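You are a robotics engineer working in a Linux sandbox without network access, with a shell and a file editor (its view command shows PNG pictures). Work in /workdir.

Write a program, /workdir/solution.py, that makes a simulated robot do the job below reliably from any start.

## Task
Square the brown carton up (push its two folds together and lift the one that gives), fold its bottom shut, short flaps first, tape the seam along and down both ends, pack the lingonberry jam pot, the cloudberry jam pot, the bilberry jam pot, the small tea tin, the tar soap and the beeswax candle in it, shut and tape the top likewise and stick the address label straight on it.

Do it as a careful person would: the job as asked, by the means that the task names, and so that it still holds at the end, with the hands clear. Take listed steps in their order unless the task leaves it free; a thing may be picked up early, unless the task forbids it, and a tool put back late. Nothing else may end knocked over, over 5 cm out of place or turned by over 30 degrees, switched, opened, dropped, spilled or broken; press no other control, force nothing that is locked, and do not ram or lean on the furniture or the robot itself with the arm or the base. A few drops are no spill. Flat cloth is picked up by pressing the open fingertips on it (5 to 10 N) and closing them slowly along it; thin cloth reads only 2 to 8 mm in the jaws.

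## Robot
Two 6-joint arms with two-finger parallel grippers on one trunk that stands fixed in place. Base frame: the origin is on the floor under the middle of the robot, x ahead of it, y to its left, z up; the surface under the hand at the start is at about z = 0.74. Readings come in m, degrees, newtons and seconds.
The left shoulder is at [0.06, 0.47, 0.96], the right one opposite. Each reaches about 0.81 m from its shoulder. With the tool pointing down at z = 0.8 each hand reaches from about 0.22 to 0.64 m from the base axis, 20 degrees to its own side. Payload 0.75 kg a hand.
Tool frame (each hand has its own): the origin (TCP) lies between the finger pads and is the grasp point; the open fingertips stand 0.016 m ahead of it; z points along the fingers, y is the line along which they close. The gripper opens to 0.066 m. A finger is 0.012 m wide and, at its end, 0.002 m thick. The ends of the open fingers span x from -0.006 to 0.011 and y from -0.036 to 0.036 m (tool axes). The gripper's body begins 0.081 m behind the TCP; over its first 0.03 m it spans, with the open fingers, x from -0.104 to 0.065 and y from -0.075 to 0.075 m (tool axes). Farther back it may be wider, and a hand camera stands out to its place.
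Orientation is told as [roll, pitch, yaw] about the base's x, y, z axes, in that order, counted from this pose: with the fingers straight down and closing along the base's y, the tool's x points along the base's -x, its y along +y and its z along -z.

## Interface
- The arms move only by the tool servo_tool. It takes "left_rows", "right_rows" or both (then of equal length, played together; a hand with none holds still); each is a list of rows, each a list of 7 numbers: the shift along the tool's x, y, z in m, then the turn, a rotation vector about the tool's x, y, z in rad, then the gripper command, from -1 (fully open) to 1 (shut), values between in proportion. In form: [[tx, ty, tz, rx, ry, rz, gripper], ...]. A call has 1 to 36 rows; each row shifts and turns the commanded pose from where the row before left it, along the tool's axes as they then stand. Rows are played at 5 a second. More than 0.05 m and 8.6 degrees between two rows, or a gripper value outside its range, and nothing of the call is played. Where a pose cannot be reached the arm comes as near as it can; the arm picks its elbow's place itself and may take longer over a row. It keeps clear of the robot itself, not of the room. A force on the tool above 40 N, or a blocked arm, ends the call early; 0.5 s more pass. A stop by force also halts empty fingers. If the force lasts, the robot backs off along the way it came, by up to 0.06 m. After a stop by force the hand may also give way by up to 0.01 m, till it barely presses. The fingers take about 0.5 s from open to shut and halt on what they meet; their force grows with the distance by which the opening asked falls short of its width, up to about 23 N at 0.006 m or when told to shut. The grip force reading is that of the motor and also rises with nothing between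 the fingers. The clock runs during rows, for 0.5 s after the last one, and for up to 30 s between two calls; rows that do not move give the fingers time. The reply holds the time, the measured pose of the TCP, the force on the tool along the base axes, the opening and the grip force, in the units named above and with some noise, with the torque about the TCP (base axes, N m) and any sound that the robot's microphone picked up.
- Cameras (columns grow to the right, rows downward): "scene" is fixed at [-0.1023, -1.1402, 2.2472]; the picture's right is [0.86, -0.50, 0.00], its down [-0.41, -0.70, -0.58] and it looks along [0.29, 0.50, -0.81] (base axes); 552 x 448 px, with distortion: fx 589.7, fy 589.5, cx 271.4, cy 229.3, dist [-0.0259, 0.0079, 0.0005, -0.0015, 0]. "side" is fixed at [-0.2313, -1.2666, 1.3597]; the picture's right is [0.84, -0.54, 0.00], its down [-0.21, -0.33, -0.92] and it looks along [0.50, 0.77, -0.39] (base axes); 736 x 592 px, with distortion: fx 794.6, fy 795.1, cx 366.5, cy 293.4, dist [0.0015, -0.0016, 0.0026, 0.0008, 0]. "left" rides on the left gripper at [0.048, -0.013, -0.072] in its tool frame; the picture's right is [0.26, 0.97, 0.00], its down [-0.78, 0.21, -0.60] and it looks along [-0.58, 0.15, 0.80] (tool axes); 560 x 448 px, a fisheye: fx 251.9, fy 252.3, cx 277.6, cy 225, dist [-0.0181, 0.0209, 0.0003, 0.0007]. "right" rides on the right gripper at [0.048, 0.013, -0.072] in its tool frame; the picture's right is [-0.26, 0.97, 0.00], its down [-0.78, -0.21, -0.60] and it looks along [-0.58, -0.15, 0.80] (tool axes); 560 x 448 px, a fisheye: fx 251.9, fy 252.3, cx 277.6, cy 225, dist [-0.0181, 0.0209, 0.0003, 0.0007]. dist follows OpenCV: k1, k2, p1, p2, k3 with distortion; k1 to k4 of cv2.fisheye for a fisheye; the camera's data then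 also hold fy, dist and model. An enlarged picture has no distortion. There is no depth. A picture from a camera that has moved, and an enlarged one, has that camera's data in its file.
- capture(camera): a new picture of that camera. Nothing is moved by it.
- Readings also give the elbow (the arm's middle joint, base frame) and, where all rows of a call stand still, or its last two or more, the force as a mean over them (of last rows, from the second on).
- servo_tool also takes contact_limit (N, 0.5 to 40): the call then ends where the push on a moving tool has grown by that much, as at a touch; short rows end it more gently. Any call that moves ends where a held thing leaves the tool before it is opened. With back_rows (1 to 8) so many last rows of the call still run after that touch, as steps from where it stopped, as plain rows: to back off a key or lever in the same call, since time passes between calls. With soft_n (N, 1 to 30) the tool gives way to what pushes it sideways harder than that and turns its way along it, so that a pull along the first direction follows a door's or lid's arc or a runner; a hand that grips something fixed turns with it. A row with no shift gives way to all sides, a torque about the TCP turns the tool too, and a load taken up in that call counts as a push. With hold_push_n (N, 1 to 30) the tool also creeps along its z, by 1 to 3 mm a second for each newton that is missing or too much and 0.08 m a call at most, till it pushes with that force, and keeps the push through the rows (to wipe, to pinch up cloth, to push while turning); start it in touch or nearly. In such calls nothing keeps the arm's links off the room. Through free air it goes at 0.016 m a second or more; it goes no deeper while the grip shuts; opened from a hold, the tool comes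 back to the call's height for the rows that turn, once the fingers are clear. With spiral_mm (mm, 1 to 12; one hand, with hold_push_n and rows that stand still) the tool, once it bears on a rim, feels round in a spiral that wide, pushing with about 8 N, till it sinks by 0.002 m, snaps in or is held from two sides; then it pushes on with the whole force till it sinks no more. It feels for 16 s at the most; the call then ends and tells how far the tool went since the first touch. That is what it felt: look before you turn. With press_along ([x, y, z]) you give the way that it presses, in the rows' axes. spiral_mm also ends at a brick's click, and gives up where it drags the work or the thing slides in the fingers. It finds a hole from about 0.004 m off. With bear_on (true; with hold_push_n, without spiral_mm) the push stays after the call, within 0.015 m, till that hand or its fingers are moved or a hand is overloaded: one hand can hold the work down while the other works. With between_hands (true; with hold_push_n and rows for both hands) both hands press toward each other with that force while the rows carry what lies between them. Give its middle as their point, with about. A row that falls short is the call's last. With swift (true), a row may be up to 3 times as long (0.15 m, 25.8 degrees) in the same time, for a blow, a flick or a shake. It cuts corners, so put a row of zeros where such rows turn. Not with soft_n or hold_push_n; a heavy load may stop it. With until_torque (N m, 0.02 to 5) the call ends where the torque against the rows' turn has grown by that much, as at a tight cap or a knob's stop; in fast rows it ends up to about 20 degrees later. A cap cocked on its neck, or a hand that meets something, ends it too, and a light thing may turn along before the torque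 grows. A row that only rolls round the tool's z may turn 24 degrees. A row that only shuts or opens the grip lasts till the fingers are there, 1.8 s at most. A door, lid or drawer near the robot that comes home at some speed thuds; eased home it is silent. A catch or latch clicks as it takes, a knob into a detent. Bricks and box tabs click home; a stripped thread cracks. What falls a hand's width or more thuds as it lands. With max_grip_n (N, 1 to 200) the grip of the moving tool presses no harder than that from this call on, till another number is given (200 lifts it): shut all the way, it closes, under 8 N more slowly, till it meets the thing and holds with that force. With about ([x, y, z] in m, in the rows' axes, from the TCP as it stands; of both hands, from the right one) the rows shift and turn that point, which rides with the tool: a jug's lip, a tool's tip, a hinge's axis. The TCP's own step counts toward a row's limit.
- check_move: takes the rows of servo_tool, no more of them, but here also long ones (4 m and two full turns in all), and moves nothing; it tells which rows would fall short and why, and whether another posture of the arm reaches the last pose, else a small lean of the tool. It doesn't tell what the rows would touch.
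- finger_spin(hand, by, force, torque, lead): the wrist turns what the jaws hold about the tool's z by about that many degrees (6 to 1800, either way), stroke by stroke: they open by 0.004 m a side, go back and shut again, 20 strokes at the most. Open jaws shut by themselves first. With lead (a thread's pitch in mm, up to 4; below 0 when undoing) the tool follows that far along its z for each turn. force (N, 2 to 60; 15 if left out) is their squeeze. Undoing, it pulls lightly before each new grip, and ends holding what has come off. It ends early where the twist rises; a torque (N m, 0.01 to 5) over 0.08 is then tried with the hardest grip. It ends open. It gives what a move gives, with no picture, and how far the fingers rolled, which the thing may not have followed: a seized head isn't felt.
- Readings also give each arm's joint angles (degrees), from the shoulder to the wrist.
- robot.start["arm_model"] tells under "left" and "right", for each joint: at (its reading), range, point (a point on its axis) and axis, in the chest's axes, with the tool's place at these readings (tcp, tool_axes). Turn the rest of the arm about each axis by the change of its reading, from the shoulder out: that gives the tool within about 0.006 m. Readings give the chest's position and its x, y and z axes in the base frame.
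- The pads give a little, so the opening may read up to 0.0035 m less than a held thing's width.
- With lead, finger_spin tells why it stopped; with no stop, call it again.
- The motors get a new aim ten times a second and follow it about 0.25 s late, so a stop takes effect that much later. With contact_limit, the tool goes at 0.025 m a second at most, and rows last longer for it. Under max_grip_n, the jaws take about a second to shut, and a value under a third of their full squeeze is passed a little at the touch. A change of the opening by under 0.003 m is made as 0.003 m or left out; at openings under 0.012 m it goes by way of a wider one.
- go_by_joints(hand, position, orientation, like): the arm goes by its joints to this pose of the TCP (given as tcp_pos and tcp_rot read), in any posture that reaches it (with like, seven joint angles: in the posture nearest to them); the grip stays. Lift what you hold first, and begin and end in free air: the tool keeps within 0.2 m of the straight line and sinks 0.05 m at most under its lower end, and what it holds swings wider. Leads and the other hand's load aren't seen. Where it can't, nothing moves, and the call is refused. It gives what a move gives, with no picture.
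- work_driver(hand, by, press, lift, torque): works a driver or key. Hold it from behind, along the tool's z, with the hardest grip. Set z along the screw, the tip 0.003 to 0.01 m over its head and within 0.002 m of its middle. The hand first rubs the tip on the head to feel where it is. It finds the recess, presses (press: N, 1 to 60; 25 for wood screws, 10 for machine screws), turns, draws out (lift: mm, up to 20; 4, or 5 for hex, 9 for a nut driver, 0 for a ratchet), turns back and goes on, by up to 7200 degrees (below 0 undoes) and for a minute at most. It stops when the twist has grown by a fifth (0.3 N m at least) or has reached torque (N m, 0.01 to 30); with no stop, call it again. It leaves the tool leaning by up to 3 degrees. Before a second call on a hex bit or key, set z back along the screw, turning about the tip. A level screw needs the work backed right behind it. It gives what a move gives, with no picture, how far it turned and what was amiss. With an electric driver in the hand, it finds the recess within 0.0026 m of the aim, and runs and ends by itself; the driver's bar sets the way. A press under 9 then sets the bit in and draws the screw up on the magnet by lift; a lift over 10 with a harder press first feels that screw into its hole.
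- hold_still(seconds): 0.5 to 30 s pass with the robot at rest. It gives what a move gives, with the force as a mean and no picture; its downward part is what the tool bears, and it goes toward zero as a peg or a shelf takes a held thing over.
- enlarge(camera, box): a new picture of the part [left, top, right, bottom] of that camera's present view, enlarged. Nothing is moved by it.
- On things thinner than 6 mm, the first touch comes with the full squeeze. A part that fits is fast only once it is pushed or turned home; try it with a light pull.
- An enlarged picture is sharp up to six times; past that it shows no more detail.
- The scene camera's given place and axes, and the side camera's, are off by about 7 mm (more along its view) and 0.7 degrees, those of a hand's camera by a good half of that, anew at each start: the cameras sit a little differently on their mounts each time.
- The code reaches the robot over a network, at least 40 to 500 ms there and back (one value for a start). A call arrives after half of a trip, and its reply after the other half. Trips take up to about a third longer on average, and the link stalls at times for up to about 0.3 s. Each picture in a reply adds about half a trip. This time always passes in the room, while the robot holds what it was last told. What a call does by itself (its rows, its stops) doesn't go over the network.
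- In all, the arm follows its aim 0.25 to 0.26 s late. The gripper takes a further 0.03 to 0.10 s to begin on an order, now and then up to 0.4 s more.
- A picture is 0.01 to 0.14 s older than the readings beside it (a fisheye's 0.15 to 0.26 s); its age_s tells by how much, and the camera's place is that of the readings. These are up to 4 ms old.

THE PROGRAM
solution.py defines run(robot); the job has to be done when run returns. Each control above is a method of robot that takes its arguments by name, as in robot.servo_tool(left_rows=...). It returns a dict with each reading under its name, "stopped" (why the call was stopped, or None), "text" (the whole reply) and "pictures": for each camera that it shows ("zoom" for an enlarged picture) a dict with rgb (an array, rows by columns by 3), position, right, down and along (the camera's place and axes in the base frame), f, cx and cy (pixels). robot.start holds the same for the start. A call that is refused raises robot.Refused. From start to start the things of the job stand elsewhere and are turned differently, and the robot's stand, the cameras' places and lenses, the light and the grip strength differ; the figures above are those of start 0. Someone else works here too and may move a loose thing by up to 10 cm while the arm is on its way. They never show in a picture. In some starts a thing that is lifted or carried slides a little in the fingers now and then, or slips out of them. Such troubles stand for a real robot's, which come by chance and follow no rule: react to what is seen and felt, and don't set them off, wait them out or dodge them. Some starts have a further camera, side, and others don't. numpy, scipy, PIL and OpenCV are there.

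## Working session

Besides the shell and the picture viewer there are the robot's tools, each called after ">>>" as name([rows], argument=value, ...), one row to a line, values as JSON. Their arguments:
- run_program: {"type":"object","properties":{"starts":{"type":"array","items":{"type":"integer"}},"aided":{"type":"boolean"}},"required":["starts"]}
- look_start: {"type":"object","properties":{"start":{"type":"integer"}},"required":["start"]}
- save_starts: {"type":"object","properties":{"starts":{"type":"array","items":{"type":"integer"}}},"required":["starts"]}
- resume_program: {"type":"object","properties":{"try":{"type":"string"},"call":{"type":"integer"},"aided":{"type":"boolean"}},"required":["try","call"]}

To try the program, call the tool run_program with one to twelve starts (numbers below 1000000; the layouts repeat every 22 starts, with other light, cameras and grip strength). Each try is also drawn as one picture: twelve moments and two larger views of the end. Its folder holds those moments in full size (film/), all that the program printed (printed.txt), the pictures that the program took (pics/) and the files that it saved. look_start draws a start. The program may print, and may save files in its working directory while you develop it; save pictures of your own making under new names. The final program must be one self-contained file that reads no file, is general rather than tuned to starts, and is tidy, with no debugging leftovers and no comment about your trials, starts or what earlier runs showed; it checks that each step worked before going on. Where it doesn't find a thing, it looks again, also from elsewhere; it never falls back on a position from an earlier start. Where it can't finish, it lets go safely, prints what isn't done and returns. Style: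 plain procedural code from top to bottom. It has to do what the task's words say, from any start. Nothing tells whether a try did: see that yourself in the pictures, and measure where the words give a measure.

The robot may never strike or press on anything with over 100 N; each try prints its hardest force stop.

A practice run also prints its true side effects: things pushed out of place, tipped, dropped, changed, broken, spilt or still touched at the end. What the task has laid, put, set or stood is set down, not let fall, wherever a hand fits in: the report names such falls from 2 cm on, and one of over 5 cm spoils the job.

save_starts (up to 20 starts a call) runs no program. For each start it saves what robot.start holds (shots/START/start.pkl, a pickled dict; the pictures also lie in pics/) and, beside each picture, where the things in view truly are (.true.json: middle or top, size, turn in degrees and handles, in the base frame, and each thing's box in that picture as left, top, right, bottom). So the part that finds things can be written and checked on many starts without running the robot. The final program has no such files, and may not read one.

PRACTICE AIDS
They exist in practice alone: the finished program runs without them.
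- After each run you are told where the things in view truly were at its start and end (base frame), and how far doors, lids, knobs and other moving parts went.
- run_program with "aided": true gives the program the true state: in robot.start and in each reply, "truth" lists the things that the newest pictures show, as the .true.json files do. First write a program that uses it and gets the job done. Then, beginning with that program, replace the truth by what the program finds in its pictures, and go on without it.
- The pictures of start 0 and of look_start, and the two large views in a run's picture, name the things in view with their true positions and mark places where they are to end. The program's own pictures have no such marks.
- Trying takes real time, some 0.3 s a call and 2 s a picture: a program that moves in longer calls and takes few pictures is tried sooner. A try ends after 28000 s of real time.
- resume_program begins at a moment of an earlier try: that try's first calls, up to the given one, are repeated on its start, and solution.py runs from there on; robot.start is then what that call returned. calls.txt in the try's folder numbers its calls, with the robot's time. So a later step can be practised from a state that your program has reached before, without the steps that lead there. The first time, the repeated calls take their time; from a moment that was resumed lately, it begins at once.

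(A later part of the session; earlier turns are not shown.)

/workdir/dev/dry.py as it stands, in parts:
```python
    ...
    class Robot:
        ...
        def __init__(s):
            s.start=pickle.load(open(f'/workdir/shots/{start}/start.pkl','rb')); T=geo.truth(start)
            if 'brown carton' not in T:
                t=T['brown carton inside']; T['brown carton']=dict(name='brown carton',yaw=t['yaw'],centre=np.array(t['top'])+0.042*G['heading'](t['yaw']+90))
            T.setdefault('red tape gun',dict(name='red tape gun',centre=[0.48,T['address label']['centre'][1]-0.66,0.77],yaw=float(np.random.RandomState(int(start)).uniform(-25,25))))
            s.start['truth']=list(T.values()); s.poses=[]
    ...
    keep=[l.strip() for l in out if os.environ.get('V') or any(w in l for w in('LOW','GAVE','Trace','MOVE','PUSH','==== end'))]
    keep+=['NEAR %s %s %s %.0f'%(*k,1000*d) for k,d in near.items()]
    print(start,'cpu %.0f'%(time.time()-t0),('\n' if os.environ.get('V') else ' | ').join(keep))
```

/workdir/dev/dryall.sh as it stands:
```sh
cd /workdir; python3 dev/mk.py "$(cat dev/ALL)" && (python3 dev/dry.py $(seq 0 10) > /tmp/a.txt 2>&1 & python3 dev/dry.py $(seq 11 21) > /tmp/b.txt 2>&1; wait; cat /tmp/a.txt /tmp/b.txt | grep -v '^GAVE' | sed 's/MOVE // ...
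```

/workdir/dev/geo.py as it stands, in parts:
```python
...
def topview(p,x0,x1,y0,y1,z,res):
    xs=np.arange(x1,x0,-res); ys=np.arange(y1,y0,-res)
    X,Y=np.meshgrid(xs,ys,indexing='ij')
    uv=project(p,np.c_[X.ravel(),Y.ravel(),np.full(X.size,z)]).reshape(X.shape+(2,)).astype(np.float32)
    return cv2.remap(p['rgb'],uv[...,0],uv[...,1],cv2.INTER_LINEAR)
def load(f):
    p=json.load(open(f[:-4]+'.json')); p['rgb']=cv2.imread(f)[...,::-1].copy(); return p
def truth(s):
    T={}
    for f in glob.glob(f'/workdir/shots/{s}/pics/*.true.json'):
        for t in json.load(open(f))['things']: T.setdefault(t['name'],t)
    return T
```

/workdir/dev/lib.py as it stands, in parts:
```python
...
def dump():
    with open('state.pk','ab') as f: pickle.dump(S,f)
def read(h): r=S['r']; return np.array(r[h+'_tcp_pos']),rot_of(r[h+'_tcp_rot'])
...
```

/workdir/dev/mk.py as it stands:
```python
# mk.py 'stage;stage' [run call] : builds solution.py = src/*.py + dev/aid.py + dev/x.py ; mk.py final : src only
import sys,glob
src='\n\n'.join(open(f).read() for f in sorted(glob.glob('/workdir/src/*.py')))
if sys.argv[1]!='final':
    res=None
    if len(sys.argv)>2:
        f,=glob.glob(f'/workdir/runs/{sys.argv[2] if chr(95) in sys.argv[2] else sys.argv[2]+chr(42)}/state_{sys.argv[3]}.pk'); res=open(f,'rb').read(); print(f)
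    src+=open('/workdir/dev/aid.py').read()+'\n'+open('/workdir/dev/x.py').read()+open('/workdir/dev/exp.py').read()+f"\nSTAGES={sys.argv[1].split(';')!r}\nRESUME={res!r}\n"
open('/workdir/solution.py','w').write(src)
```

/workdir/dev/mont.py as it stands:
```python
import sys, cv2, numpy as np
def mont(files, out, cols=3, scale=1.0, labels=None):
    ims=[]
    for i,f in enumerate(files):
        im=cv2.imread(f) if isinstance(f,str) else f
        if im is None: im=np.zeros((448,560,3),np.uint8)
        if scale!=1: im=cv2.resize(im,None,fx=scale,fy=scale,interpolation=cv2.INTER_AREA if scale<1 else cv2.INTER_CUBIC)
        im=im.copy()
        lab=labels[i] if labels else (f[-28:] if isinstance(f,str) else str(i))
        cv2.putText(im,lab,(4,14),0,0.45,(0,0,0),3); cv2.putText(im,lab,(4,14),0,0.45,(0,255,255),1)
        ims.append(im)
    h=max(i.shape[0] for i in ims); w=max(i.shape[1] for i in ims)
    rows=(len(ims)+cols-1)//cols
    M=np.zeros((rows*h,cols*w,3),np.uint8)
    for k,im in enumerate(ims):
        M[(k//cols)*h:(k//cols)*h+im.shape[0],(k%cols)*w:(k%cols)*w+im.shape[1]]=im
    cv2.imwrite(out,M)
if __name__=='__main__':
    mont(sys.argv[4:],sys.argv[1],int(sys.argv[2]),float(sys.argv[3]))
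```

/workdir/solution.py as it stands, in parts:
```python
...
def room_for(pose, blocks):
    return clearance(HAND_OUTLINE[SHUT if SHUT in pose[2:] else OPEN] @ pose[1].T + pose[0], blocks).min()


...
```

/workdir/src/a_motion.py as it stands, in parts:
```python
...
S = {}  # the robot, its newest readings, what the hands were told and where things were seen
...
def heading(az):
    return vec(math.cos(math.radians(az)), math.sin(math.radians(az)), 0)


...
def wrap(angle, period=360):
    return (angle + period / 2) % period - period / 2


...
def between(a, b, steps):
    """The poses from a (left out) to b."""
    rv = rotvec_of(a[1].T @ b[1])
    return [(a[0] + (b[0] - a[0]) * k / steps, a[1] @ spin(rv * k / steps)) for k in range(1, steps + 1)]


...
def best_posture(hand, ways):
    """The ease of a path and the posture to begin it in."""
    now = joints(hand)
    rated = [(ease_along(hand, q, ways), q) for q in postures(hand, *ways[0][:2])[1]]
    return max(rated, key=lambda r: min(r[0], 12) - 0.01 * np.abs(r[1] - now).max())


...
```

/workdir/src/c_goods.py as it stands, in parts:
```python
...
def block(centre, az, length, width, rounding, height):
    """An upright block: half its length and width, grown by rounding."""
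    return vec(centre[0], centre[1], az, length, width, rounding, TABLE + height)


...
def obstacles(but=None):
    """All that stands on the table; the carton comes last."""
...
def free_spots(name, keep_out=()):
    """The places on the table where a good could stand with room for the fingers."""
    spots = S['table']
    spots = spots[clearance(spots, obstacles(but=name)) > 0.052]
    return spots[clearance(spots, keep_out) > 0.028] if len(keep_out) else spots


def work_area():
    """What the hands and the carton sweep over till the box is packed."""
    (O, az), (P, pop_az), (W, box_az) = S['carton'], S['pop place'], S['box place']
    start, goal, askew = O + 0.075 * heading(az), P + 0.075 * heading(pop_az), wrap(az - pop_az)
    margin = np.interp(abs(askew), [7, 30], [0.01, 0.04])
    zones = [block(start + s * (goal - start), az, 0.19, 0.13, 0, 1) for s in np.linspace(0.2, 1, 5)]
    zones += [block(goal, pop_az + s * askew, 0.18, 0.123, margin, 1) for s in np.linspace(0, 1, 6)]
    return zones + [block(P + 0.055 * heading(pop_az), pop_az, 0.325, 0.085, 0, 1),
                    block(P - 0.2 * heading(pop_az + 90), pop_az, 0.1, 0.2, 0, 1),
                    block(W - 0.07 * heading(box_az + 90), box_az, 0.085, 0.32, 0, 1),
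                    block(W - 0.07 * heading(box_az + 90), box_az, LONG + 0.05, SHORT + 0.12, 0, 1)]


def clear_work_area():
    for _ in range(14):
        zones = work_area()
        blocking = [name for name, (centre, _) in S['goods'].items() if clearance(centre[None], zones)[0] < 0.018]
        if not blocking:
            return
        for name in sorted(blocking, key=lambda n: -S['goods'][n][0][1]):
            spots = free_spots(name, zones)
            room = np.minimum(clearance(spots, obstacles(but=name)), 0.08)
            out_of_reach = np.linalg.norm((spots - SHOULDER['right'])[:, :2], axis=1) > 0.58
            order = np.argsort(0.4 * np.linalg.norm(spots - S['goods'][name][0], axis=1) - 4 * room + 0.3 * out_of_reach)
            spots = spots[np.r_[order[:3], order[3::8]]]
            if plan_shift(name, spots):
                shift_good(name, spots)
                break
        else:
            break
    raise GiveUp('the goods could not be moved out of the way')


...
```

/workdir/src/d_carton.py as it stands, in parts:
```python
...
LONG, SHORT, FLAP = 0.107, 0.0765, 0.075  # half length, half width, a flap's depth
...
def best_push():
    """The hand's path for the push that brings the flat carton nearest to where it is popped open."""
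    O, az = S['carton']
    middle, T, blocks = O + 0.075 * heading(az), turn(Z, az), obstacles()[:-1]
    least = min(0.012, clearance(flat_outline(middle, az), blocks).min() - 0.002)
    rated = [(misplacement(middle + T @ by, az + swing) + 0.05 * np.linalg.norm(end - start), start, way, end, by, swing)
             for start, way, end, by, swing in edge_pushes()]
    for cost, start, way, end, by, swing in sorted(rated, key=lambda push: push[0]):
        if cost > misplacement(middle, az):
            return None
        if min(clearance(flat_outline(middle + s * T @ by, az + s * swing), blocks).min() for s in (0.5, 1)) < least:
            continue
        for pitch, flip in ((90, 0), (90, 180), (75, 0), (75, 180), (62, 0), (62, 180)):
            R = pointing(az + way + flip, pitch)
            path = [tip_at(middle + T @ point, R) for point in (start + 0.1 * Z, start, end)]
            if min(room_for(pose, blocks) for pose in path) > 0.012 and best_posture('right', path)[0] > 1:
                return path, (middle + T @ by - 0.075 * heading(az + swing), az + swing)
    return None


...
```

```bash
cd /workdir && python3 - <<'E'
import re
s=open('src/c_goods.py').read()
old=s[s.index("def work_area():"):s.index("def clear_work_area():")]
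new='''def work_area():
    """What the hands and the carton sweep over till the box is packed."""
    (O, az), (P, pop_az), (W, box_az) = S['carton'], S['pop place'], S['box place']
    start, goal, askew = O + 0.075 * heading(az), P + 0.075 * heading(pop_az), wrap(az - pop_az)
    margin = np.interp(abs(askew), [7, 30], [0.01, 0.04])
    zones = [block(start + s * (goal - start), az, 0.19, 0.13, 0, 1) for s in np.linspace(0.2, 1, 5)]
    zones += [block(goal, pop_az + s * askew, 0.18, 0.123, margin, 1) for s in np.linspace(0, 1, 6)]
    return zones + [block(P + 0.055 * heading(pop_az), pop_az, 0.325, 0.1, 0, 1),
                    block(P - 0.2 * heading(pop_az + 90), pop_az, 0.1, 0.2, 0, 1),
                    block(W - 0.05 * heading(box_az + 90), box_az, 0.095, 0.34, 0, 1),
                    block(W - 0.07 * heading(box_az + 90), box_az, LONG + 0.05, SHORT + 0.12, 0, 1)]


'''
s=s.replace(old,new)
s=s.replace("""            spots = free_spots(name, zones)
            room = np.minimum""","""            spots = free_spots(name, zones + [block(*obstacles()[-1][:2][None], S['carton'][1], 0.182, 0.123, 0.07, 1)])
            room = np.minimum""")
open('src/c_goods.py','w').write(s)
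d=open('dev/dry.py').read()
d=d.replace("""    keep+=['NEAR %s %s %s %.0f'%(*k,1000*d) for k,d in near.items()]
""","""    keep+=['NEAR %s %s %s %.0f'%(*k,1000*d) for k,d in near.items() if os.environ.get('V') or d<(-0.008 if k[0]=='gun' else 0.003 if k[2] in('pick_up','shift_good','back_off','pack_good','lift_good') else 0.012)]
    if not os.environ.get('V'):
        low={}
        for l in keep:
            if 'LOW' in l: w=l.replace('(travel)','').split(); k=w[3][0]+' '+w[4].split(':')[0]; low[k]=min(low.get(k,0),int(w[2]))
        keep=['M%d P%d'%(sum('MOVE' in l for l in keep),sum('PUSH' in l for l in keep))]+[l for l in keep if not any(w in l for w in('LOW','MOVE','PUSH'))]+['E %s %d'%kv for kv in low.items() if kv[1]<-1]
""")
open('dev/dry.py','w').write(d)
E
bash dev/dryall.sh
```

```text
0 cpu 4 M6 P2 | GAVE UP the carton could not be brought within reach |  101 t193 21:15:46 | NEAR fix r place_carton -1
1 cpu 2 M8 P2 | GAVE WAY True .007 |  559 t1112
2 cpu 4 M8 P7 | GAVE WAY True .007 |  619 t1199 21:15:52 | NEAR fix r stand_up 9 | E r begin_left_flap -40
3 cpu 2 M6 P2 | GAVE WAY True .007 |  529 t1055
4 cpu 2 M7 P2 | GAVE WAY True .007 |  542 t1073 21:15:56 | NEAR fix r stand_up
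5 cpu 9 M6 P4 | GAVE WAY True .007 |  552 t1100 21:16:05 | NEAR fix r place_carton -1 | NEAR beesw r place_carton 6 | NEAR cloud r place_carton 5 | NEAR fix r stand_up
6 cpu 3 M7 P2 | GAVE WAY True .007 |  544 t1077 21:16:08 | E r back_off -2 | E r fold_over -7
7 cpu 5 M5 P2 | GAVE UP the carton could not be brought within reach |  88 t160 21:16:13 | E r back_off -6
8 cpu 3 M8 P2 | GAVE WAY True .007 |  554 t1108
9 cpu 2 M6 P3 | GAVE WAY True .007 |  536 t1040 21:16:18 | E l look_at -3
10 cpu 2 M8 P2 | GAVE WAY True .007 |  555 t1105
11 cpu 2 M8 P1 | GAVE WAY True .007 |  535 t1043 21:15:44 | NEAR small l turn_over 6 | E r fold_over -6
12 cpu 2 M7 P1 | GAVE WAY True .007 |  525 t1027 21:15:46 | NEAR lingo l pop_open 11 | E r fold_over -7 | E l look_at -6
13 cpu 3 M9 P2 | GAVE WAY True .007 |  567 t1133
14 cpu 2 M7 P2 | GAVE WAY True .007 |  542 t1070
15 cpu 5 M8 P1 | GAVE WAY True .007 | GAVE UP no way to move the small tea tin |  388 t758 21:15:56 | NEAR bilbe r take_gun 5 | NEAR bilbe r put_gun_back 9 | E r back_off -5 | E l look_at -5
16 cpu 2 M7 P2 | GAVE WAY True .007 |  544 t1080
17 cpu 2 M7 P2 | GAVE WAY True .007 |  542 t1079 21:16:01 | E l back_off -2
18 cpu 2 M6 P1 | GAVE WAY True .007 | GAVE UP no way to move the tar soap |  378 t733 21:16:03 | E r fold_over -5 | E l look_at -6
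19 cpu 3 M6 P3 | GAVE WAY True .007 |  539 t1086 21:16:05 | NEAR fix r place_carton
20 cpu 3 M8 P2 | GAVE WAY True .007 |  553 t1086 21:16:08 | NEAR fix r stand_up
21 cpu 2 M7 P3 | GAVE WAY True .007 |  553 t1096
```

```bash
cd /workdir && cat >> dev/dry.py <<'E'
    if os.environ.get('P'):
        import cv2
        im=np.full((330,640,3),255,np.uint8); px=lambda p:(int(230-p[1]*400),int(330-(p[0]-0.1)*400))
        g=np.array([(x,y,0.75) for x in np.arange(0.1,0.9,0.0025) for y in np.arange(-1.0,0.55,0.0025)])
        for p in S['table']: cv2.circle(im,px(p),1,(200,200,200),-1)
        for blocks,col in ((G['work_area']() if 'box' not in S else [],(220,255,220)),(G['fixtures'](),(120,120,120)),(G['obstacles']()[-1:],(60,140,200))):
            if len(blocks):
                for p in g[G['clearance'](g,blocks)<0]: im[px(p)[::-1][0]%330,px(p)[0]%640]=col
        for n,(c,a) in S['goods'].items(): cv2.circle(im,px(c),10,(0,0,255),1); cv2.putText(im,n[:2],(px(c)[0]-8,px(c)[1]+4),0,0.4,(0,0,0))
        cv2.putText(im,start,(5,15),0,0.5,(0,0,0)); cv2.imwrite(f'/workdir/v/d{start}.png',im)
E
P=1 python3 dev/dry.py 0 7 15 18 >/dev/null; python3 dev/mont.py v/a.png 2 1 v/d0.png v/d7.png v/d15.png v/d18.png; V=1 python3 dev/dry.py 0 7 | grep -E 'PUSH|places'
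```

```text
places (array([ 0.39, -0.18,  0.74]), -87.0) (array([ 0.37, -0.12,  0.74]), -2.0) gun (array([ 0.48 , -0.706,  0.74 ]), 2.440675196366236) carton (array([ 0.50776992, -0.4036098 ,  0.74      ]), -84.0)
PUSH (array([ 0.39, -0.41]), -91)
PUSH None
places (array([ 0.364, -0.18 ,  0.74 ]), -87.0) (array([ 0.34, -0.12,  0.74]), -2.0) gun (array([ 0.48 , -0.728,  0.74 ]), -21.18458553130214) carton (array([ 0.394, -0.416,  0.74 ]), -92.0)
PUSH (array([ 0.38, -0.42]), -89)
PUSH None
```

View /workdir/v/a.png

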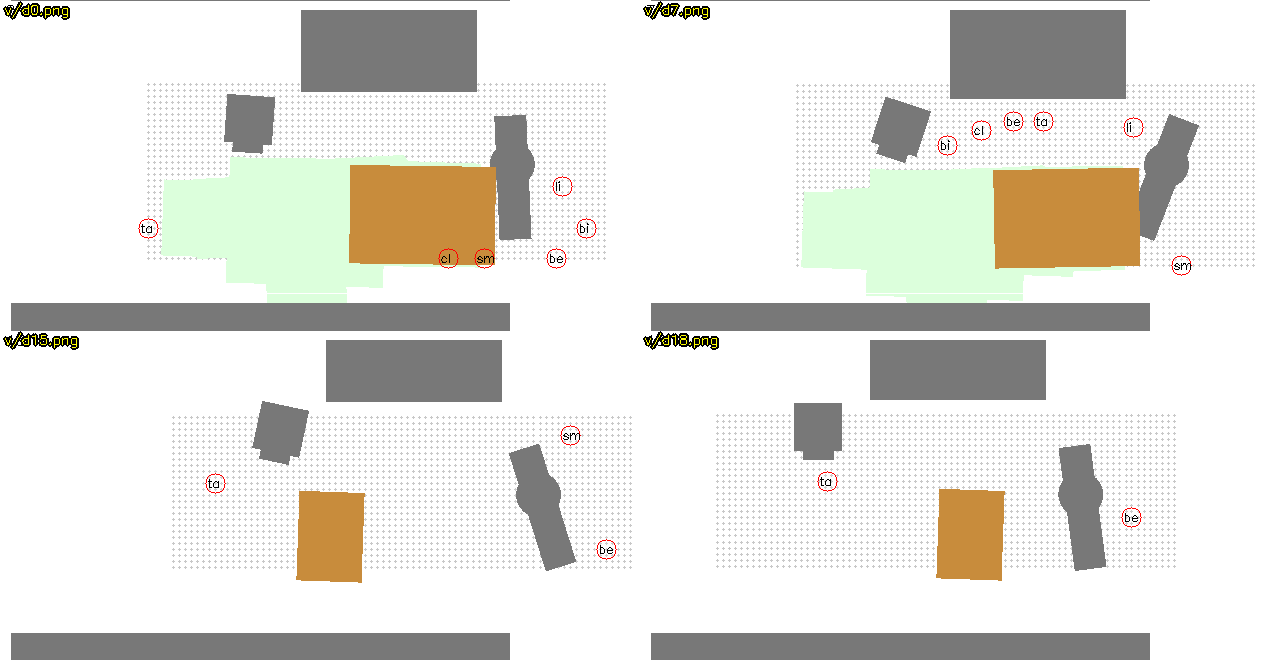

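```bash
cd /workdir && python3 - <<'E'
import sys; sys.path.insert(0,'dev'); import geo,numpy as np,glob,os
for s in range(22):
    r=[]
    for k in (s,s+22):
        if k<40:
            T=geo.truth(k); g=T.get('red tape gun'); c=T.get('brown carton')
            r.append((g and (g['centre'][:2],g['yaw']), c and (c['centre'][:2],c['yaw'])))
    print(s,r)
print(sorted(set(os.path.basename(d) for d in glob.glob('runs/07*'))))
E
```

```text
0 [(None, None), (None, ([0.508, -0.404], -84.0))]
1 [(None, ([0.45, -0.275], -90.0)), (None, ([0.45, -0.275], -90.0))]
2 [(([0.414, -0.603], 14.0), ([0.341, -0.328], -5.0)), (None, ([0.341, -0.328], -5.0))]
3 [(None, ([0.45, -0.275], -90.0)), (None, ([0.45, -0.275], -90.0))]
4 [(None, ([0.429, -0.24], -86.0)), (None, ([0.429, -0.24], -86.0))]
5 [(None, ([0.456, -0.353], -82.0)), (None, ([0.456, -0.353], -82.0))]
6 [(None, ([0.454, -0.194], -81.0)), (None, ([0.454, -0.194], -81.0))]
7 [(None, ([0.394, -0.416], -92.0)), (None, ([0.395, -0.415], -92.0))]
8 [(None, None), (None, None)]
9 [(None, ([0.448, -0.206], -69.0)), (None, ([0.448, -0.206], -69.0))]
10 [(None, ([0.468, -0.327], -92.0)), (None, ([0.468, -0.327], -92.0))]
11 [(None, ([0.463, -0.125], -96.0)), (None, ([0.463, -0.125], -96.0))]
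12 [(None, None), (None, None)]
13 [(None, ([0.45, -0.375], -90.0)), (None, ([0.45, -0.375], -90.0))]
14 [(None, ([0.492, -0.179], -90.0)), (None, ([0.492, -0.179], -90.0))]
15 [(None, None), (None, ([0.46, -0.398], -76.0))]
16 [(None, None), (None, ([0.506, -0.279], -82.0))]
17 [(None, ([0.408, -0.238], -103.0)), (None, ([0.408, -0.238], -103.0))]
18 [(None, None)]
19 [(None, None)]
20 [(None, ([0.413, -0.228], -119.0))]
21 [(None, ([0.453, -0.323], -95.0))]
['070_start0', '070_start12', '070_start13', '070_start2', '070_start5', '070_start7', '071_start1', '071_start11', '071_start13', '071_start8', '072_start1', '073_start1', '074_start1', '074_start11', '074_start13', '074_start8', '075_start1', '075_start11', '075_start13', '075_start8', '076_start1', '076_start11', '076_start2', '076_start8', '077_start1']
```

```bash
cd /workdir && python3 dev/mont.py v/a.png 3 1 shots/0/pics/000_scene.png shots/7/pics/000_scene.png shots/15/pics/000_scene.png
```

```text
(no output)
```

View /workdir/v/a.png

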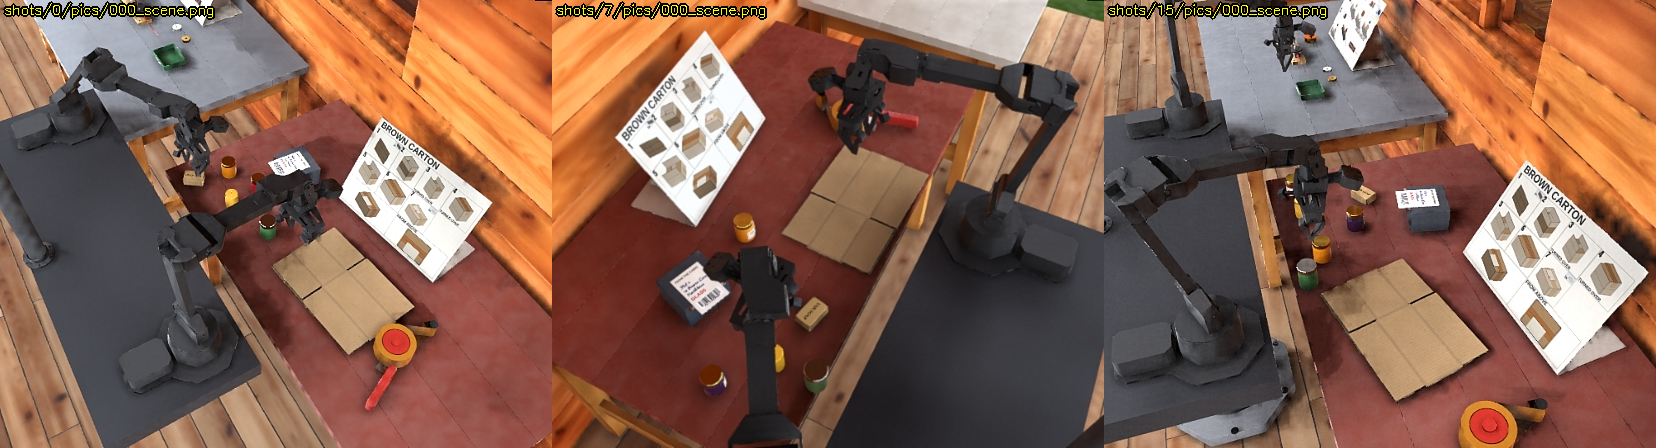

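```bash
cd /workdir && python3 - <<'E'
import sys; sys.path.insert(0,'dev'); import geo,numpy as np,glob,os,json,cv2
known={}
for d in sorted(glob.glob('runs/07*')):
    s=int(d.split('start')[1])%22
    for f in sorted(glob.glob(d+'/p0[01]*.json')):
        t=[t for t in json.load(open(f)).get('truth') or [] if t['name']=='red tape gun']
        if t and s not in known: known[s]=(t[0]['centre'][:2],t[0]['yaw'])
print(known)
est={}
for s in range(22):
    out=[]
    for k in (s,s+22):
        for cam in('scene','side'):
            f=f'shots/{k}/pics/000_{cam}.png'
            if not os.path.exists(f): continue
            p=geo.load(f); im=geo.topview(p,0.2,0.7,-1.0,-0.4,0.785,0.002).astype(float)
            m=((im[...,0]>150)&(im[...,0]>2.3*im[...,1])&(im[...,0]>2.3*im[...,2])&(im[...,1]<1.5*im[...,2])).astype(np.uint8)
            n,l,st,c=cv2.connectedComponentsWithStats(m)
            b=[(st[i,4],np.array([0.7-c[i,1]*.002,-0.4-c[i,0]*.002]),st[i,3]/st[i,2]) for i in range(1,n) if st[i,4]>250]
            hub=[x for x in b if 0.75<x[2]<1.3]; han=[x for x in b if x[2]>=1.3]
            if len(hub)==1 and len(han)==1:
                d=hub[0][1]-han[0][1]; az=np.degrees(np.arctan2(d[1],d[0]))-11.1; a=np.radians(az)
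                out.append([*(hub[0][1]-np.array([[np.cos(a),-np.sin(a)],[np.sin(a),np.cos(a)]])@[.033,.0075]),az])
    if out: est[s]=np.median(out,0).round(3).tolist()
    if s in known: print(s,known[s],est.get(s)); est[s]=[*known[s][0],known[s][1]]
print(est); json.dump(est,open('dev/guns.json','w'))
E
```

```text
{0: ([0.498, -0.739], 25.0), 12: ([0.541, -0.554], 34.0), 13: ([0.474, -0.786], 10.0), 2: ([0.414, -0.603], 14.0), 5: ([0.424, -0.775], 30.0), 7: ([0.502, -0.768], 12.0), 1: ([0.474, -0.686], 10.0), 11: ([0.505, -0.51], -11.0), 8: ([0.534, -0.723], 34.0)}
0 ([0.498, -0.739], 25.0) [0.509, -0.735, 25.929]
1 ([0.474, -0.686], 10.0) [0.481, -0.686, 19.925]
2 ([0.414, -0.603], 14.0) [0.424, -0.582, 17.907]
5 ([0.424, -0.775], 30.0) [0.448, -0.756, 30.257]
7 ([0.502, -0.768], 12.0) [0.522, -0.773, 3.036]
8 ([0.534, -0.723], 34.0) [0.555, -0.729, 29.458]
11 ([0.505, -0.51], -11.0) [0.52, -0.508, -13.349]
12 ([0.541, -0.554], 34.0) [0.57, -0.528, 33.761]
13 ([0.474, -0.786], 10.0) [0.495, -0.771, 16.984]
{0: [0.498, -0.739, 25.0], 1: [0.474, -0.686, 10.0], 2: [0.414, -0.603, 14.0], 3: [0.468, -0.692, 14.554], 4: [0.501, -0.599, 14.721], 5: [0.424, -0.775, 30.0], 6: [0.526, -0.513, 13.6], 7: [0.502, -0.768, 12.0], 8: [0.534, -0.723, 34.0], 9: [0.517, -0.577, -4.208], 10: [0.485, -0.663, 10.339], 11: [0.505, -0.51, -11.0], 12: [0.541, -0.554, 34.0], 13: [0.474, -0.786, 10.0], 14: [0.527, -0.573, 23.481], 15: [0.533, -0.82, 34.529], 16: [0.59, -0.626, 6.619], 17: [0.488, -0.629, -1.5], 18: [0.533, -0.521, 12.651], 19: [0.482, -0.697, 14.599], 20: [0.492, -0.66, 6.54], 21: [0.517, -0.695, -2.96]}
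```

```bash
cd /workdir && python3 - <<'E'
d=open('dev/dry.py').read()
i=d.index("            T.setdefault('red tape gun'"); j=d.index("\n",i)
d=d[:i]+"            g=__import__('json').load(open('/workdir/dev/guns.json'))[str(int(start)%22)]; T['red tape gun']=dict(name='red tape gun',centre=[*g[:2],0.77],yaw=g[2])"+d[j:]
open('dev/dry.py','w').write(d)
E
bash dev/dryall.sh | sed 's/GAVE WAY True .007 | //; s/ 2[0-9]:[0-9:]*//'
```

```text
0 cpu 6 M7 P4 |  568 t1119 | NEAR fix r place_carton 4 | NEAR lingo r place_carton -15 | NEAR cloud r place_carton -20
1 cpu 2 M8 P2 |  556 t1104
2 cpu 4 M8 P7 |  619 t1199 | NEAR fix r stand_up 9 | E r begin_left_flap -40
3 cpu 2 M6 P2 |  530 t1054
4 cpu 2 M7 P2 |  541 t1074 | NEAR fix r stand_up 10 | E r back_off -4
5 cpu 8 M7 P3 |  556 t1108 | NEAR cloud r place_carton 9 | NEAR fix r place_carton 10 | NEAR fix r stand_up 10 | E r back_off -6
6 cpu 3 M6 P2 |  533 t1058 | E r fold_over -4
7 cpu 8 M6 P1 |  511 t1022 | E r back_off -2
8 cpu 2 M7 P2 |  543 t1082 | NEAR lingo l pop_open 12 | E r back_off -4 | E l back_off -3
9 cpu 2 M7 P2 |  541 t1077 | E l look_at -3 | E l back_off -2
10 cpu 8 M8 P2 |  552 t1113
11 cpu 3 M8 P1 |  535 t1044 | NEAR small l turn_over 6 | E r fold_over -6
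12 cpu 2 M7 P2 |  543 t1073 | NEAR lingo l pop_open 7 | E l look_at -6
13 cpu 3 M10 P2 |  578 t1157
14 cpu 2 M7 P1 |  528 t1045
15 cpu 4 M8 P1 |  539 t1079 | E r take_gun -16 | E r swing_gun -16 | E r put_gun_back -8 | E l look_at -5
16 cpu 3 M7 P2 |  542 t1078 | E l back_off -2
17 cpu 3 M7 P2 |  543 t1079 | E l back_off -3
18 cpu 2 M6 P1 | GAVE UP no way to move the tar soap |  379 t739 | E r fold_over -5 | E l look_at -6
19 cpu 3 M6 P4 |  555 t1106 | NEAR fix r place_carton
20 cpu 3 M8 P2 |  553 t1086 | NEAR fix r stand_up
21 cpu 2 M7 P2 |  540 t1074
```

```bash
cd /workdir && python3 - <<'E'
s=open('src/d_carton.py').read()
s=s.replace("""            if min(room_for(pose, blocks) for pose in path) > 0.012 and best_posture('right', path)[0] > 1:""","""            swept = path + between(path[1], path[2], 6)
            if min(room_for(pose, blocks) for pose in swept) > 0.012 and best_posture('right', path)[0] > 1:""")
open('src/d_carton.py','w').write(s)
E
python3 dev/mk.py "$(cat dev/ALL)"; python3 dev/dry.py 0 5 19
```

```text
GAVE UP place_carton the carton could not be brought within reach
0 cpu 12 M6 P3 | GAVE UP the carton could not be brought within reach | ==== end 115 t214 21:20:49 | NEAR fix r place_carton 4
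5 cpu 7 M7 P3 | GAVE WAY True 0.007 | ==== end 556 t1108 21:20:57 | NEAR cloud r place_carton 9 | NEAR fix r place_carton 10 | NEAR fix r stand_up 10 | E r back_off -6
19 cpu 3 M6 P4 | GAVE WAY True 0.007 | ==== end 555 t1106 21:21:00 | NEAR fix r place_carton 1
```

>>> run_program(starts=[1,11,8,13], aided=true)

```text
start 1: the program ran to its end; ended at 663 s after 461 calls; force stops 2, the hardest at 40 N; side effects: none; picture: runs/078_start1/film.png
truly, at the start (base frame, m): brown carton middle [0.45, -0.275, 0.742], turned -90.0 degrees; lingonberry jam pot middle [0.496, -0.118, 0.771], turned -61.0 degrees; brown carton inside top [0.408, -0.275, 0.818], turned -90.0 degrees; cloudberry jam pot middle [0.36, 0.163, 0.771], turned -85.0 degrees; bilberry jam pot middle [0.488, 0.052, 0.771], turned -6.0 degrees; small tea tin middle [0.408, -0.104, 0.774], turned 112.0 degrees; tar soap middle [0.363, 0.079, 0.753], turned 65.0 degrees; beeswax candle middle [0.442, -0.015, 0.769], turned 81.0 degrees; address label middle [0.605, -0.02, 0.815], turned -90.0 degrees; brown carton front bottom flap middle [0.364, -0.275, 0.742], turned to 0.0 degrees (shut 90.0, open 0.0); brown carton left bottom flap middle [0.367, -0.245, 0.748], turned to 0.0 degrees (shut 90.0, open 0.0); brown carton back bottom flap middle [0.363, -0.425, 0.751], turned to 0.0 degrees (shut 90.0, open 0.0); brown carton left wall middle [0.45, -0.245, 0.748], turned to 2.0 degrees (shut 90.0, open 0.0); brown carton back wall middle [0.45, -0.425, 0.751], turned to 178.0 degrees (shut 90.0, open 0.0); brown carton right bottom flap middle [0.367, -0.455, 0.744], turned to -0.0 degrees (shut 90.0, open 0.0); brown carton right wall middle [0.45, -0.455, 0.744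], turned to 2.0 degrees (shut 90.0, open 0.0)
truly, at the end (base frame, m): brown carton middle [0.305, -0.187, 0.864], turned -173.0 degrees; lingonberry jam pot middle [0.514, -0.819, 0.771], turned -76.0 degrees; brown carton inside top [0.314, -0.263, 0.906], turned -173.0 degrees; cloudberry jam pot middle [0.365, 0.207, 0.771], turned -100.0 degrees; bilberry jam pot middle [0.57, 0.115, 0.771], turned 7.0 degrees; small tea tin middle [0.28, -0.836, 0.774], turned 109.0 degrees; tar soap middle [0.48, 0.196, 0.753], turned 74.0 degrees; beeswax candle middle [0.425, -0.83, 0.769], turned 81.0 degrees; address label middle [0.605, -0.02, 0.815], turned -90.0 degrees; brown carton back bottom flap middle [0.317, -0.33, 0.949], turned to 16.5 degrees (shut 90.0, open 0.0); brown carton front bottom flap middle [0.308, -0.217, 0.936], turned to 51.5 degrees (shut 90.0, open 0.0); brown carton right bottom flap middle [0.243, -0.273, 0.911], turned to 85.8 degrees (shut 90.0, open 0.0); brown carton back wall middle [0.318, -0.34, 0.864], turned to 91.7 degrees (shut 90.0, open 0.0); brown carton left bottom flap middle [0.379, -0.255, 0.909], turned to 88.3 degrees (shut 90.0, open 0.0); brown carton right wall middle [0.205, -0.276, 0.864], turned to 88.3 degrees (shut 90.0, open 0.0); brown carton left wall middle [0.418, -0.252, 0.864], turned to 88.3 degrees (shut 90.0, open 0.0)
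truly, parts that move: brown carton front bottom flap turns from 90 (shut) to 0 (open) degrees: 0 at the start, -0.5 to 90.3 on the way, 51.5 at the end; brown carton left bottom flap turns from 90 (shut) to 0 (open) degrees: 0 at the start, 0 to 103.1 on the way, 88.3 at the end; brown carton back bottom flap turns from 90 (shut) to 0 (open) degrees: 0 at the start, -9.2 to 35.6 on the way, 16.5 at the end; brown carton left wall turns from 90 (shut) to 0 (open) degrees: 2 at the start, 2 to 98.5 on the way, 88.3 at the end; brown carton back wall turns from 90 (shut) to 0 (open) degrees: 178 at the start, 45 to 178 on the way, 91.7 at the end; brown carton right bottom flap turns from 90 (shut) to 0 (open) degrees: -0 at the start, -0.1 to 110.4 on the way, 85.8 at the end; brown carton right wall turns from 90 (shut) to 0 (open) degrees: 2 at the start, 2 to 135 on the way, 88.3 at the end; brown carton right top flap turns from 90 (shut) to 0 (open) degrees: -0 at the start, -0.1 to 0.5 on the way, 0.5 at the end
GAVE UP shut_flaps(HIGH) the flaps could not be shut

start 11: the program ran to its end; ended at 482 s after 364 calls; force stops 0; side effects: none; picture: runs/078_start11/film.png
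truly, at the start (base frame, m): brown carton middle [0.463, -0.125, 0.742], turned -96.0 degrees; lingonberry jam pot middle [0.582, 0.04, 0.771], turned -177.0 degrees; brown carton inside top [0.422, -0.121, 0.818], turned -96.0 degrees; cloudberry jam pot middle [0.36, 0.078, 0.771], turned 178.0 degrees; bilberry jam pot middle [0.352, 0.171, 0.771], turned 70.0 degrees; small tea tin middle [0.45, 0.185, 0.774], turned -1.0 degrees; tar soap middle [0.494, 0.282, 0.753], turned -86.0 degrees; beeswax candle middle [0.452, 0.042, 0.769], turned -46.0 degrees; address label middle [0.625, 0.159, 0.815], turned -93.0 degrees; brown carton left bottom flap middle [0.384, -0.087, 0.748], turned to 0.0 degrees (shut 90.0, open 0.0); brown carton front bottom flap middle [0.378, -0.117, 0.742], turned to 0.0 degrees (shut 90.0, open 0.0); brown carton left wall middle [0.466, -0.095, 0.748], turned to 2.0 degrees (shut 90.0, open 0.0); brown carton back bottom flap middle [0.363, -0.266, 0.751], turned to 0.0 degrees (shut 90.0, open 0.0); brown carton right bottom flap middle [0.364, -0.296, 0.744], turned to -0.0 degrees (shut 90.0, open 0.0); brown carton back wall middle [0.449, -0.274, 0.751], turned to 178.0 degrees (shut 90.0, open 0.0); brown carton right wall middle [0.446, -0.304, 0.744], turned to 2.0 degrees (shut 90.0, open 0.0)
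truly, at the end (base frame, m): brown carton middle [0.285, -0.132, 0.864], turned -177.0 degrees; lingonberry jam pot middle [0.582, 0.04, 0.771], turned -177.0 degrees; brown carton inside top [0.289, -0.208, 0.906], turned -177.0 degrees; cloudberry jam pot middle [0.34, -0.592, 0.771], turned -166.0 degrees; bilberry jam pot middle [0.333, 0.373, 0.771], turned 69.0 degrees; small tea tin middle [0.383, 0.27, 0.774], turned 15.0 degrees; tar soap middle [0.494, 0.282, 0.753], turned -86.0 degrees; beeswax candle middle [0.456, -0.619, 0.769], turned -47.0 degrees; address label middle [0.625, 0.159, 0.815], turned -93.0 degrees; brown carton front bottom flap middle [0.285, -0.133, 0.95], turned to 1.5 degrees (shut 90.0, open 0.0); brown carton back bottom flap middle [0.287, -0.286, 0.95], turned to -1.4 degrees (shut 90.0, open 0.0); brown carton left bottom flap middle [0.359, -0.204, 0.925], turned to 64.4 degrees (shut 90.0, open 0.0); brown carton right bottom flap middle [0.209, -0.213, 0.933], turned to 49.5 degrees (shut 90.0, open 0.0); brown carton back wall middle [0.287, -0.285, 0.864], turned to 92.2 degrees (shut 90.0, open 0.0); brown carton left wall middle [0.393, -0.204, 0.864], turned to 87.8 degrees (shut 90.0, open 0.0); brown carton right wall middle [0.18, -0.214, 0.864], turned to 87.8 degrees (shut 90.0, open 0.0)
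truly, parts that move: brown carton left bottom flap turns from 90 (shut) to 0 (open) degrees: 0 at the start, 0 to 109.9 on the way, 64.4 at the end; brown carton front bottom flap turns from 90 (shut) to 0 (open) degrees: 0 at the start, -1.5 to 14.1 on the way, 1.5 at the end; brown carton left wall turns from 90 (shut) to 0 (open) degrees: 2 at the start, 2 to 99.8 on the way, 87.8 at the end; brown carton back bottom flap turns from 90 (shut) to 0 (open) degrees: 0 at the start, -3.3 to 0 on the way, -1.4 at the end; brown carton right bottom flap turns from 90 (shut) to 0 (open) degrees: -0 at the start, -0 to 108.6 on the way, 49.5 at the end; brown carton back wall turns from 90 (shut) to 0 (open) degrees: 178 at the start, 45 to 178 on the way, 92.2 at the end; brown carton right wall turns from 90 (shut) to 0 (open) degrees: 2 at the start, 2 to 135 on the way, 87.8 at the end; brown carton left top flap turns from 90 (shut) to 0 (open) degrees: 0 at the start, 0 to 0.4 on the way, 0.2 at the end
GAVE UP shut_flaps(HIGH) the flaps could not be shut

start 8: the program ran to its end; ended at 313 s after 227 calls; force stops 0; side effects: none; picture: runs/078_start8/film.png
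truly, at the start (base frame, m): lingonberry jam pot middle [0.513, 0.073, 0.771], turned -123.0 degrees; brown carton inside top [0.443, -0.351, 0.818], turned -88.0 degrees; cloudberry jam pot middle [0.487, -0.115, 0.771], turned 52.0 degrees; bilberry jam pot middle [0.356, 0.177, 0.771], turned 168.0 degrees; small tea tin middle [0.507, -0.029, 0.774], turned -132.0 degrees; tar soap middle [0.381, 0.001, 0.753], turned 27.0 degrees; beeswax candle middle [0.397, -0.099, 0.769], turned -47.0 degrees; address label middle [0.605, -0.02, 0.815], turned -90.0 degrees; brown carton left bottom flap middle [0.401, -0.322, 0.748], turned to 0.0 degrees (shut 90.0, open 0.0); brown carton front bottom flap middle [0.399, -0.353, 0.742], turned to 0.0 degrees (shut 90.0, open 0.0); brown carton left wall middle [0.484, -0.319, 0.748], turned to 2.0 degrees (shut 90.0, open 0.0); brown carton left top flap middle [0.566, -0.316, 0.748], turned to 0.0 degrees (shut 90.0, open 0.0); brown carton back bottom flap middle [0.404, -0.502, 0.751], turned to 0.0 degrees (shut 90.0, open 0.0); brown carton front top flap middle [0.571, -0.346, 0.742], turned to 0.0 degrees (shut 90.0, open 0.0); brown carton back wall middle [0.491, -0.499, 0.751], turned to 178.0 degrees (shut 90.0, open 0.0); brown carton right bottom flap middle [0.41, -0.532, 0.744], turned to -0.0 degrees (shut 90.0, open 0.0)
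truly, at the end (base frame, m): lingonberry jam pot middle [0.513, 0.073, 0.771], turned -123.0 degrees; brown carton inside top [0.382, -0.15, 0.818], turned -90.0 degrees; cloudberry jam pot middle [0.351, -0.873, 0.771], turned 68.0 degrees; bilberry jam pot middle [0.364, 0.206, 0.771], turned 169.0 degrees; small tea tin middle [0.287, -0.772, 0.774], turned -121.0 degrees; tar soap middle [0.287, -0.664, 0.753], turned 6.0 degrees; beeswax candle middle [0.362, -0.725, 0.769], turned -65.0 degrees; address label middle [0.605, -0.02, 0.815], turned -90.0 degrees; brown carton right wall middle [0.423, -0.331, 0.744], turned to 2.0 degrees (shut 90.0, open 0.0); brown carton right top flap middle [0.505, -0.331, 0.744], turned to -0.0 degrees (shut 90.0, open 0.0); brown carton back wall middle [0.423, -0.301, 0.751], turned to 178.0 degrees (shut 90.0, open 0.0); brown carton back top flap middle [0.509, -0.301, 0.751], turned to 0.0 degrees (shut 90.0, open 0.0); brown carton right bottom flap middle [0.341, -0.33, 0.744], turned to -0.0 degrees (shut 90.0, open 0.0); brown carton back bottom flap middle [0.337, -0.3, 0.751], turned to 0.0 degrees (shut 90.0, open 0.0); carton leaflet middle [0.743, -0.344, 0.873], turned -91.0 degrees; red tape gun middle [0.534, -0.723, 0.769], turned 34.0 degrees
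truly, parts that move: brown carton left bottom flap turns from 90 (shut) to 0 (open) degrees: 0 at the start, 0 to 0 on the way, 0 at the end; brown carton front bottom flap turns from 90 (shut) to 0 (open) degrees: 0 at the start, 0 to 0 on the way, 0 at the end; brown carton left wall turns from 90 (shut) to 0 (open) degrees: 2 at the start, 2 to 2 on the way, 2 at the end; brown carton left top flap turns from 90 (shut) to 0 (open) degrees: 0 at the start, 0 to 0 on the way, 0 at the end; brown carton back bottom flap turns from 90 (shut) to 0 (open) degrees: 0 at the start, 0 to 0 on the way, 0 at the end; brown carton front top flap turns from 90 (shut) to 0 (open) degrees: 0 at the start, 0 to 0 on the way, 0 at the end; brown carton back wall turns from 90 (shut) to 0 (open) degrees: 178 at the start, 178 to 178 on the way, 178 at the end; brown carton right bottom flap turns from 90 (shut) to 0 (open) degrees: -0 at the start, -0 to -0 on the way, -0 at the end
GAVE UP place_carton the carton could not be brought within reach

start 13: the program ran to its end; ended at 710 s after 390 calls; force stops 1, the hardest at 45 N; side effects: none; picture: runs/078_start13/film.png
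truly, at the start (base frame, m): brown carton middle [0.45, -0.375, 0.742], turned -90.0 degrees; lingonberry jam pot middle [0.498, -0.055, 0.771], turned 158.0 degrees; brown carton inside top [0.408, -0.375, 0.818], turned -90.0 degrees; cloudberry jam pot middle [0.388, 0.056, 0.771], turned -103.0 degrees; bilberry jam pot middle [0.495, 0.042, 0.771], turned -72.0 degrees; small tea tin middle [0.546, -0.231, 0.774], turned -142.0 degrees; tar soap middle [0.39, -0.226, 0.753], turned 114.0 degrees; beeswax candle middle [0.315, 0.055, 0.769], turned 166.0 degrees; address label middle [0.605, -0.12, 0.815], turned -90.0 degrees; brown carton left bottom flap middle [0.368, -0.345, 0.748], turned to 0.0 degrees (shut 90.0, open 0.0); brown carton front bottom flap middle [0.364, -0.375, 0.742], turned to 0.0 degrees (shut 90.0, open 0.0); brown carton left wall middle [0.45, -0.345, 0.748], turned to 2.0 degrees (shut 90.0, open 0.0); brown carton back bottom flap middle [0.364, -0.525, 0.751], turned to 0.0 degrees (shut 90.0, open 0.0); brown carton back wall middle [0.45, -0.525, 0.751], turned to 178.0 degrees (shut 90.0, open 0.0); brown carton left top flap middle [0.532, -0.345, 0.748], turned to 0.0 degrees (shut 90.0, open 0.0); brown carton right bottom flap middle [0.368, -0.555, 0.744], turned to -0.0 degrees (shut 90.0, open 0.0)
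truly, at the end (base frame, m): brown carton middle [0.296, -0.068, 0.78], turned 1.0 degrees; lingonberry jam pot middle [0.286, -0.919, 0.771], turned 157.0 degrees; brown carton inside top [0.298, -0.155, 0.793], turned 1.0 degrees; cloudberry jam pot middle [0.388, -0.922, 0.771], turned -118.0 degrees; bilberry jam pot middle [0.569, 0.014, 0.771], turned -73.0 degrees; small tea tin middle [0.288, -1.001, 0.774], turned -157.0 degrees; tar soap middle [0.286, -0.724, 0.753], turned 136.0 degrees; beeswax candle middle [0.554, 0.121, 0.769], turned 151.0 degrees; address label middle [0.605, -0.12, 0.815], turned -90.0 degrees; brown carton back top flap middle [0.292, -0.137, 0.942], turned to 0.9 degrees (shut 90.0, open 0.0); brown carton right top flap middle [0.401, -0.077, 0.892], turned to 0.2 degrees (shut 90.0, open 0.0); brown carton front top flap middle [0.296, -0.016, 0.849], turned to 0.8 degrees (shut 90.0, open 0.0); brown carton left top flap middle [0.187, -0.081, 0.892], turned to -0.0 degrees (shut 90.0, open 0.0); brown carton back wall middle [0.293, -0.19, 0.874], turned to 88.1 degrees (shut 90.0, open 0.0); brown carton right wall middle [0.402, -0.128, 0.827], turned to 91.9 degrees (shut 90.0, open 0.0); brown carton left wall middle [0.188, -0.131, 0.827], turned to 91.9 degrees (shut 90.0, open 0.0)
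truly, parts that move: brown carton left bottom flap turns from 90 (shut) to 0 (open) degrees: 0 at the start, 0 to 108.7 on the way, 88.7 at the end; brown carton front bottom flap turns from 90 (shut) to 0 (open) degrees: 0 at the start, 0 to 90.4 on the way, 59.9 at the end; brown carton left wall turns from 90 (shut) to 0 (open) degrees: 2 at the start, 2 to 102.4 on the way, 91.9 at the end; brown carton back bottom flap turns from 90 (shut) to 0 (open) degrees: 0 at the start, -5 to 90.3 on the way, 51.6 at the end; brown carton back wall turns from 90 (shut) to 0 (open) degrees: 178 at the start, 45 to 178 on the way, 88.1 at the end; brown carton left top flap turns from 90 (shut) to 0 (open) degrees: 0 at the start, 0 to 0 on the way, -0 at the end; brown carton right bottom flap turns from 90 (shut) to 0 (open) degrees: -0 at the start, -0 to 107.2 on the way, 88.9 at the end; brown carton right wall turns from 90 (shut) to 0 (open) degrees: 2 at the start, 2 to 135 on the way, 91.9 at the end
GAVE UP flip box tipped
```

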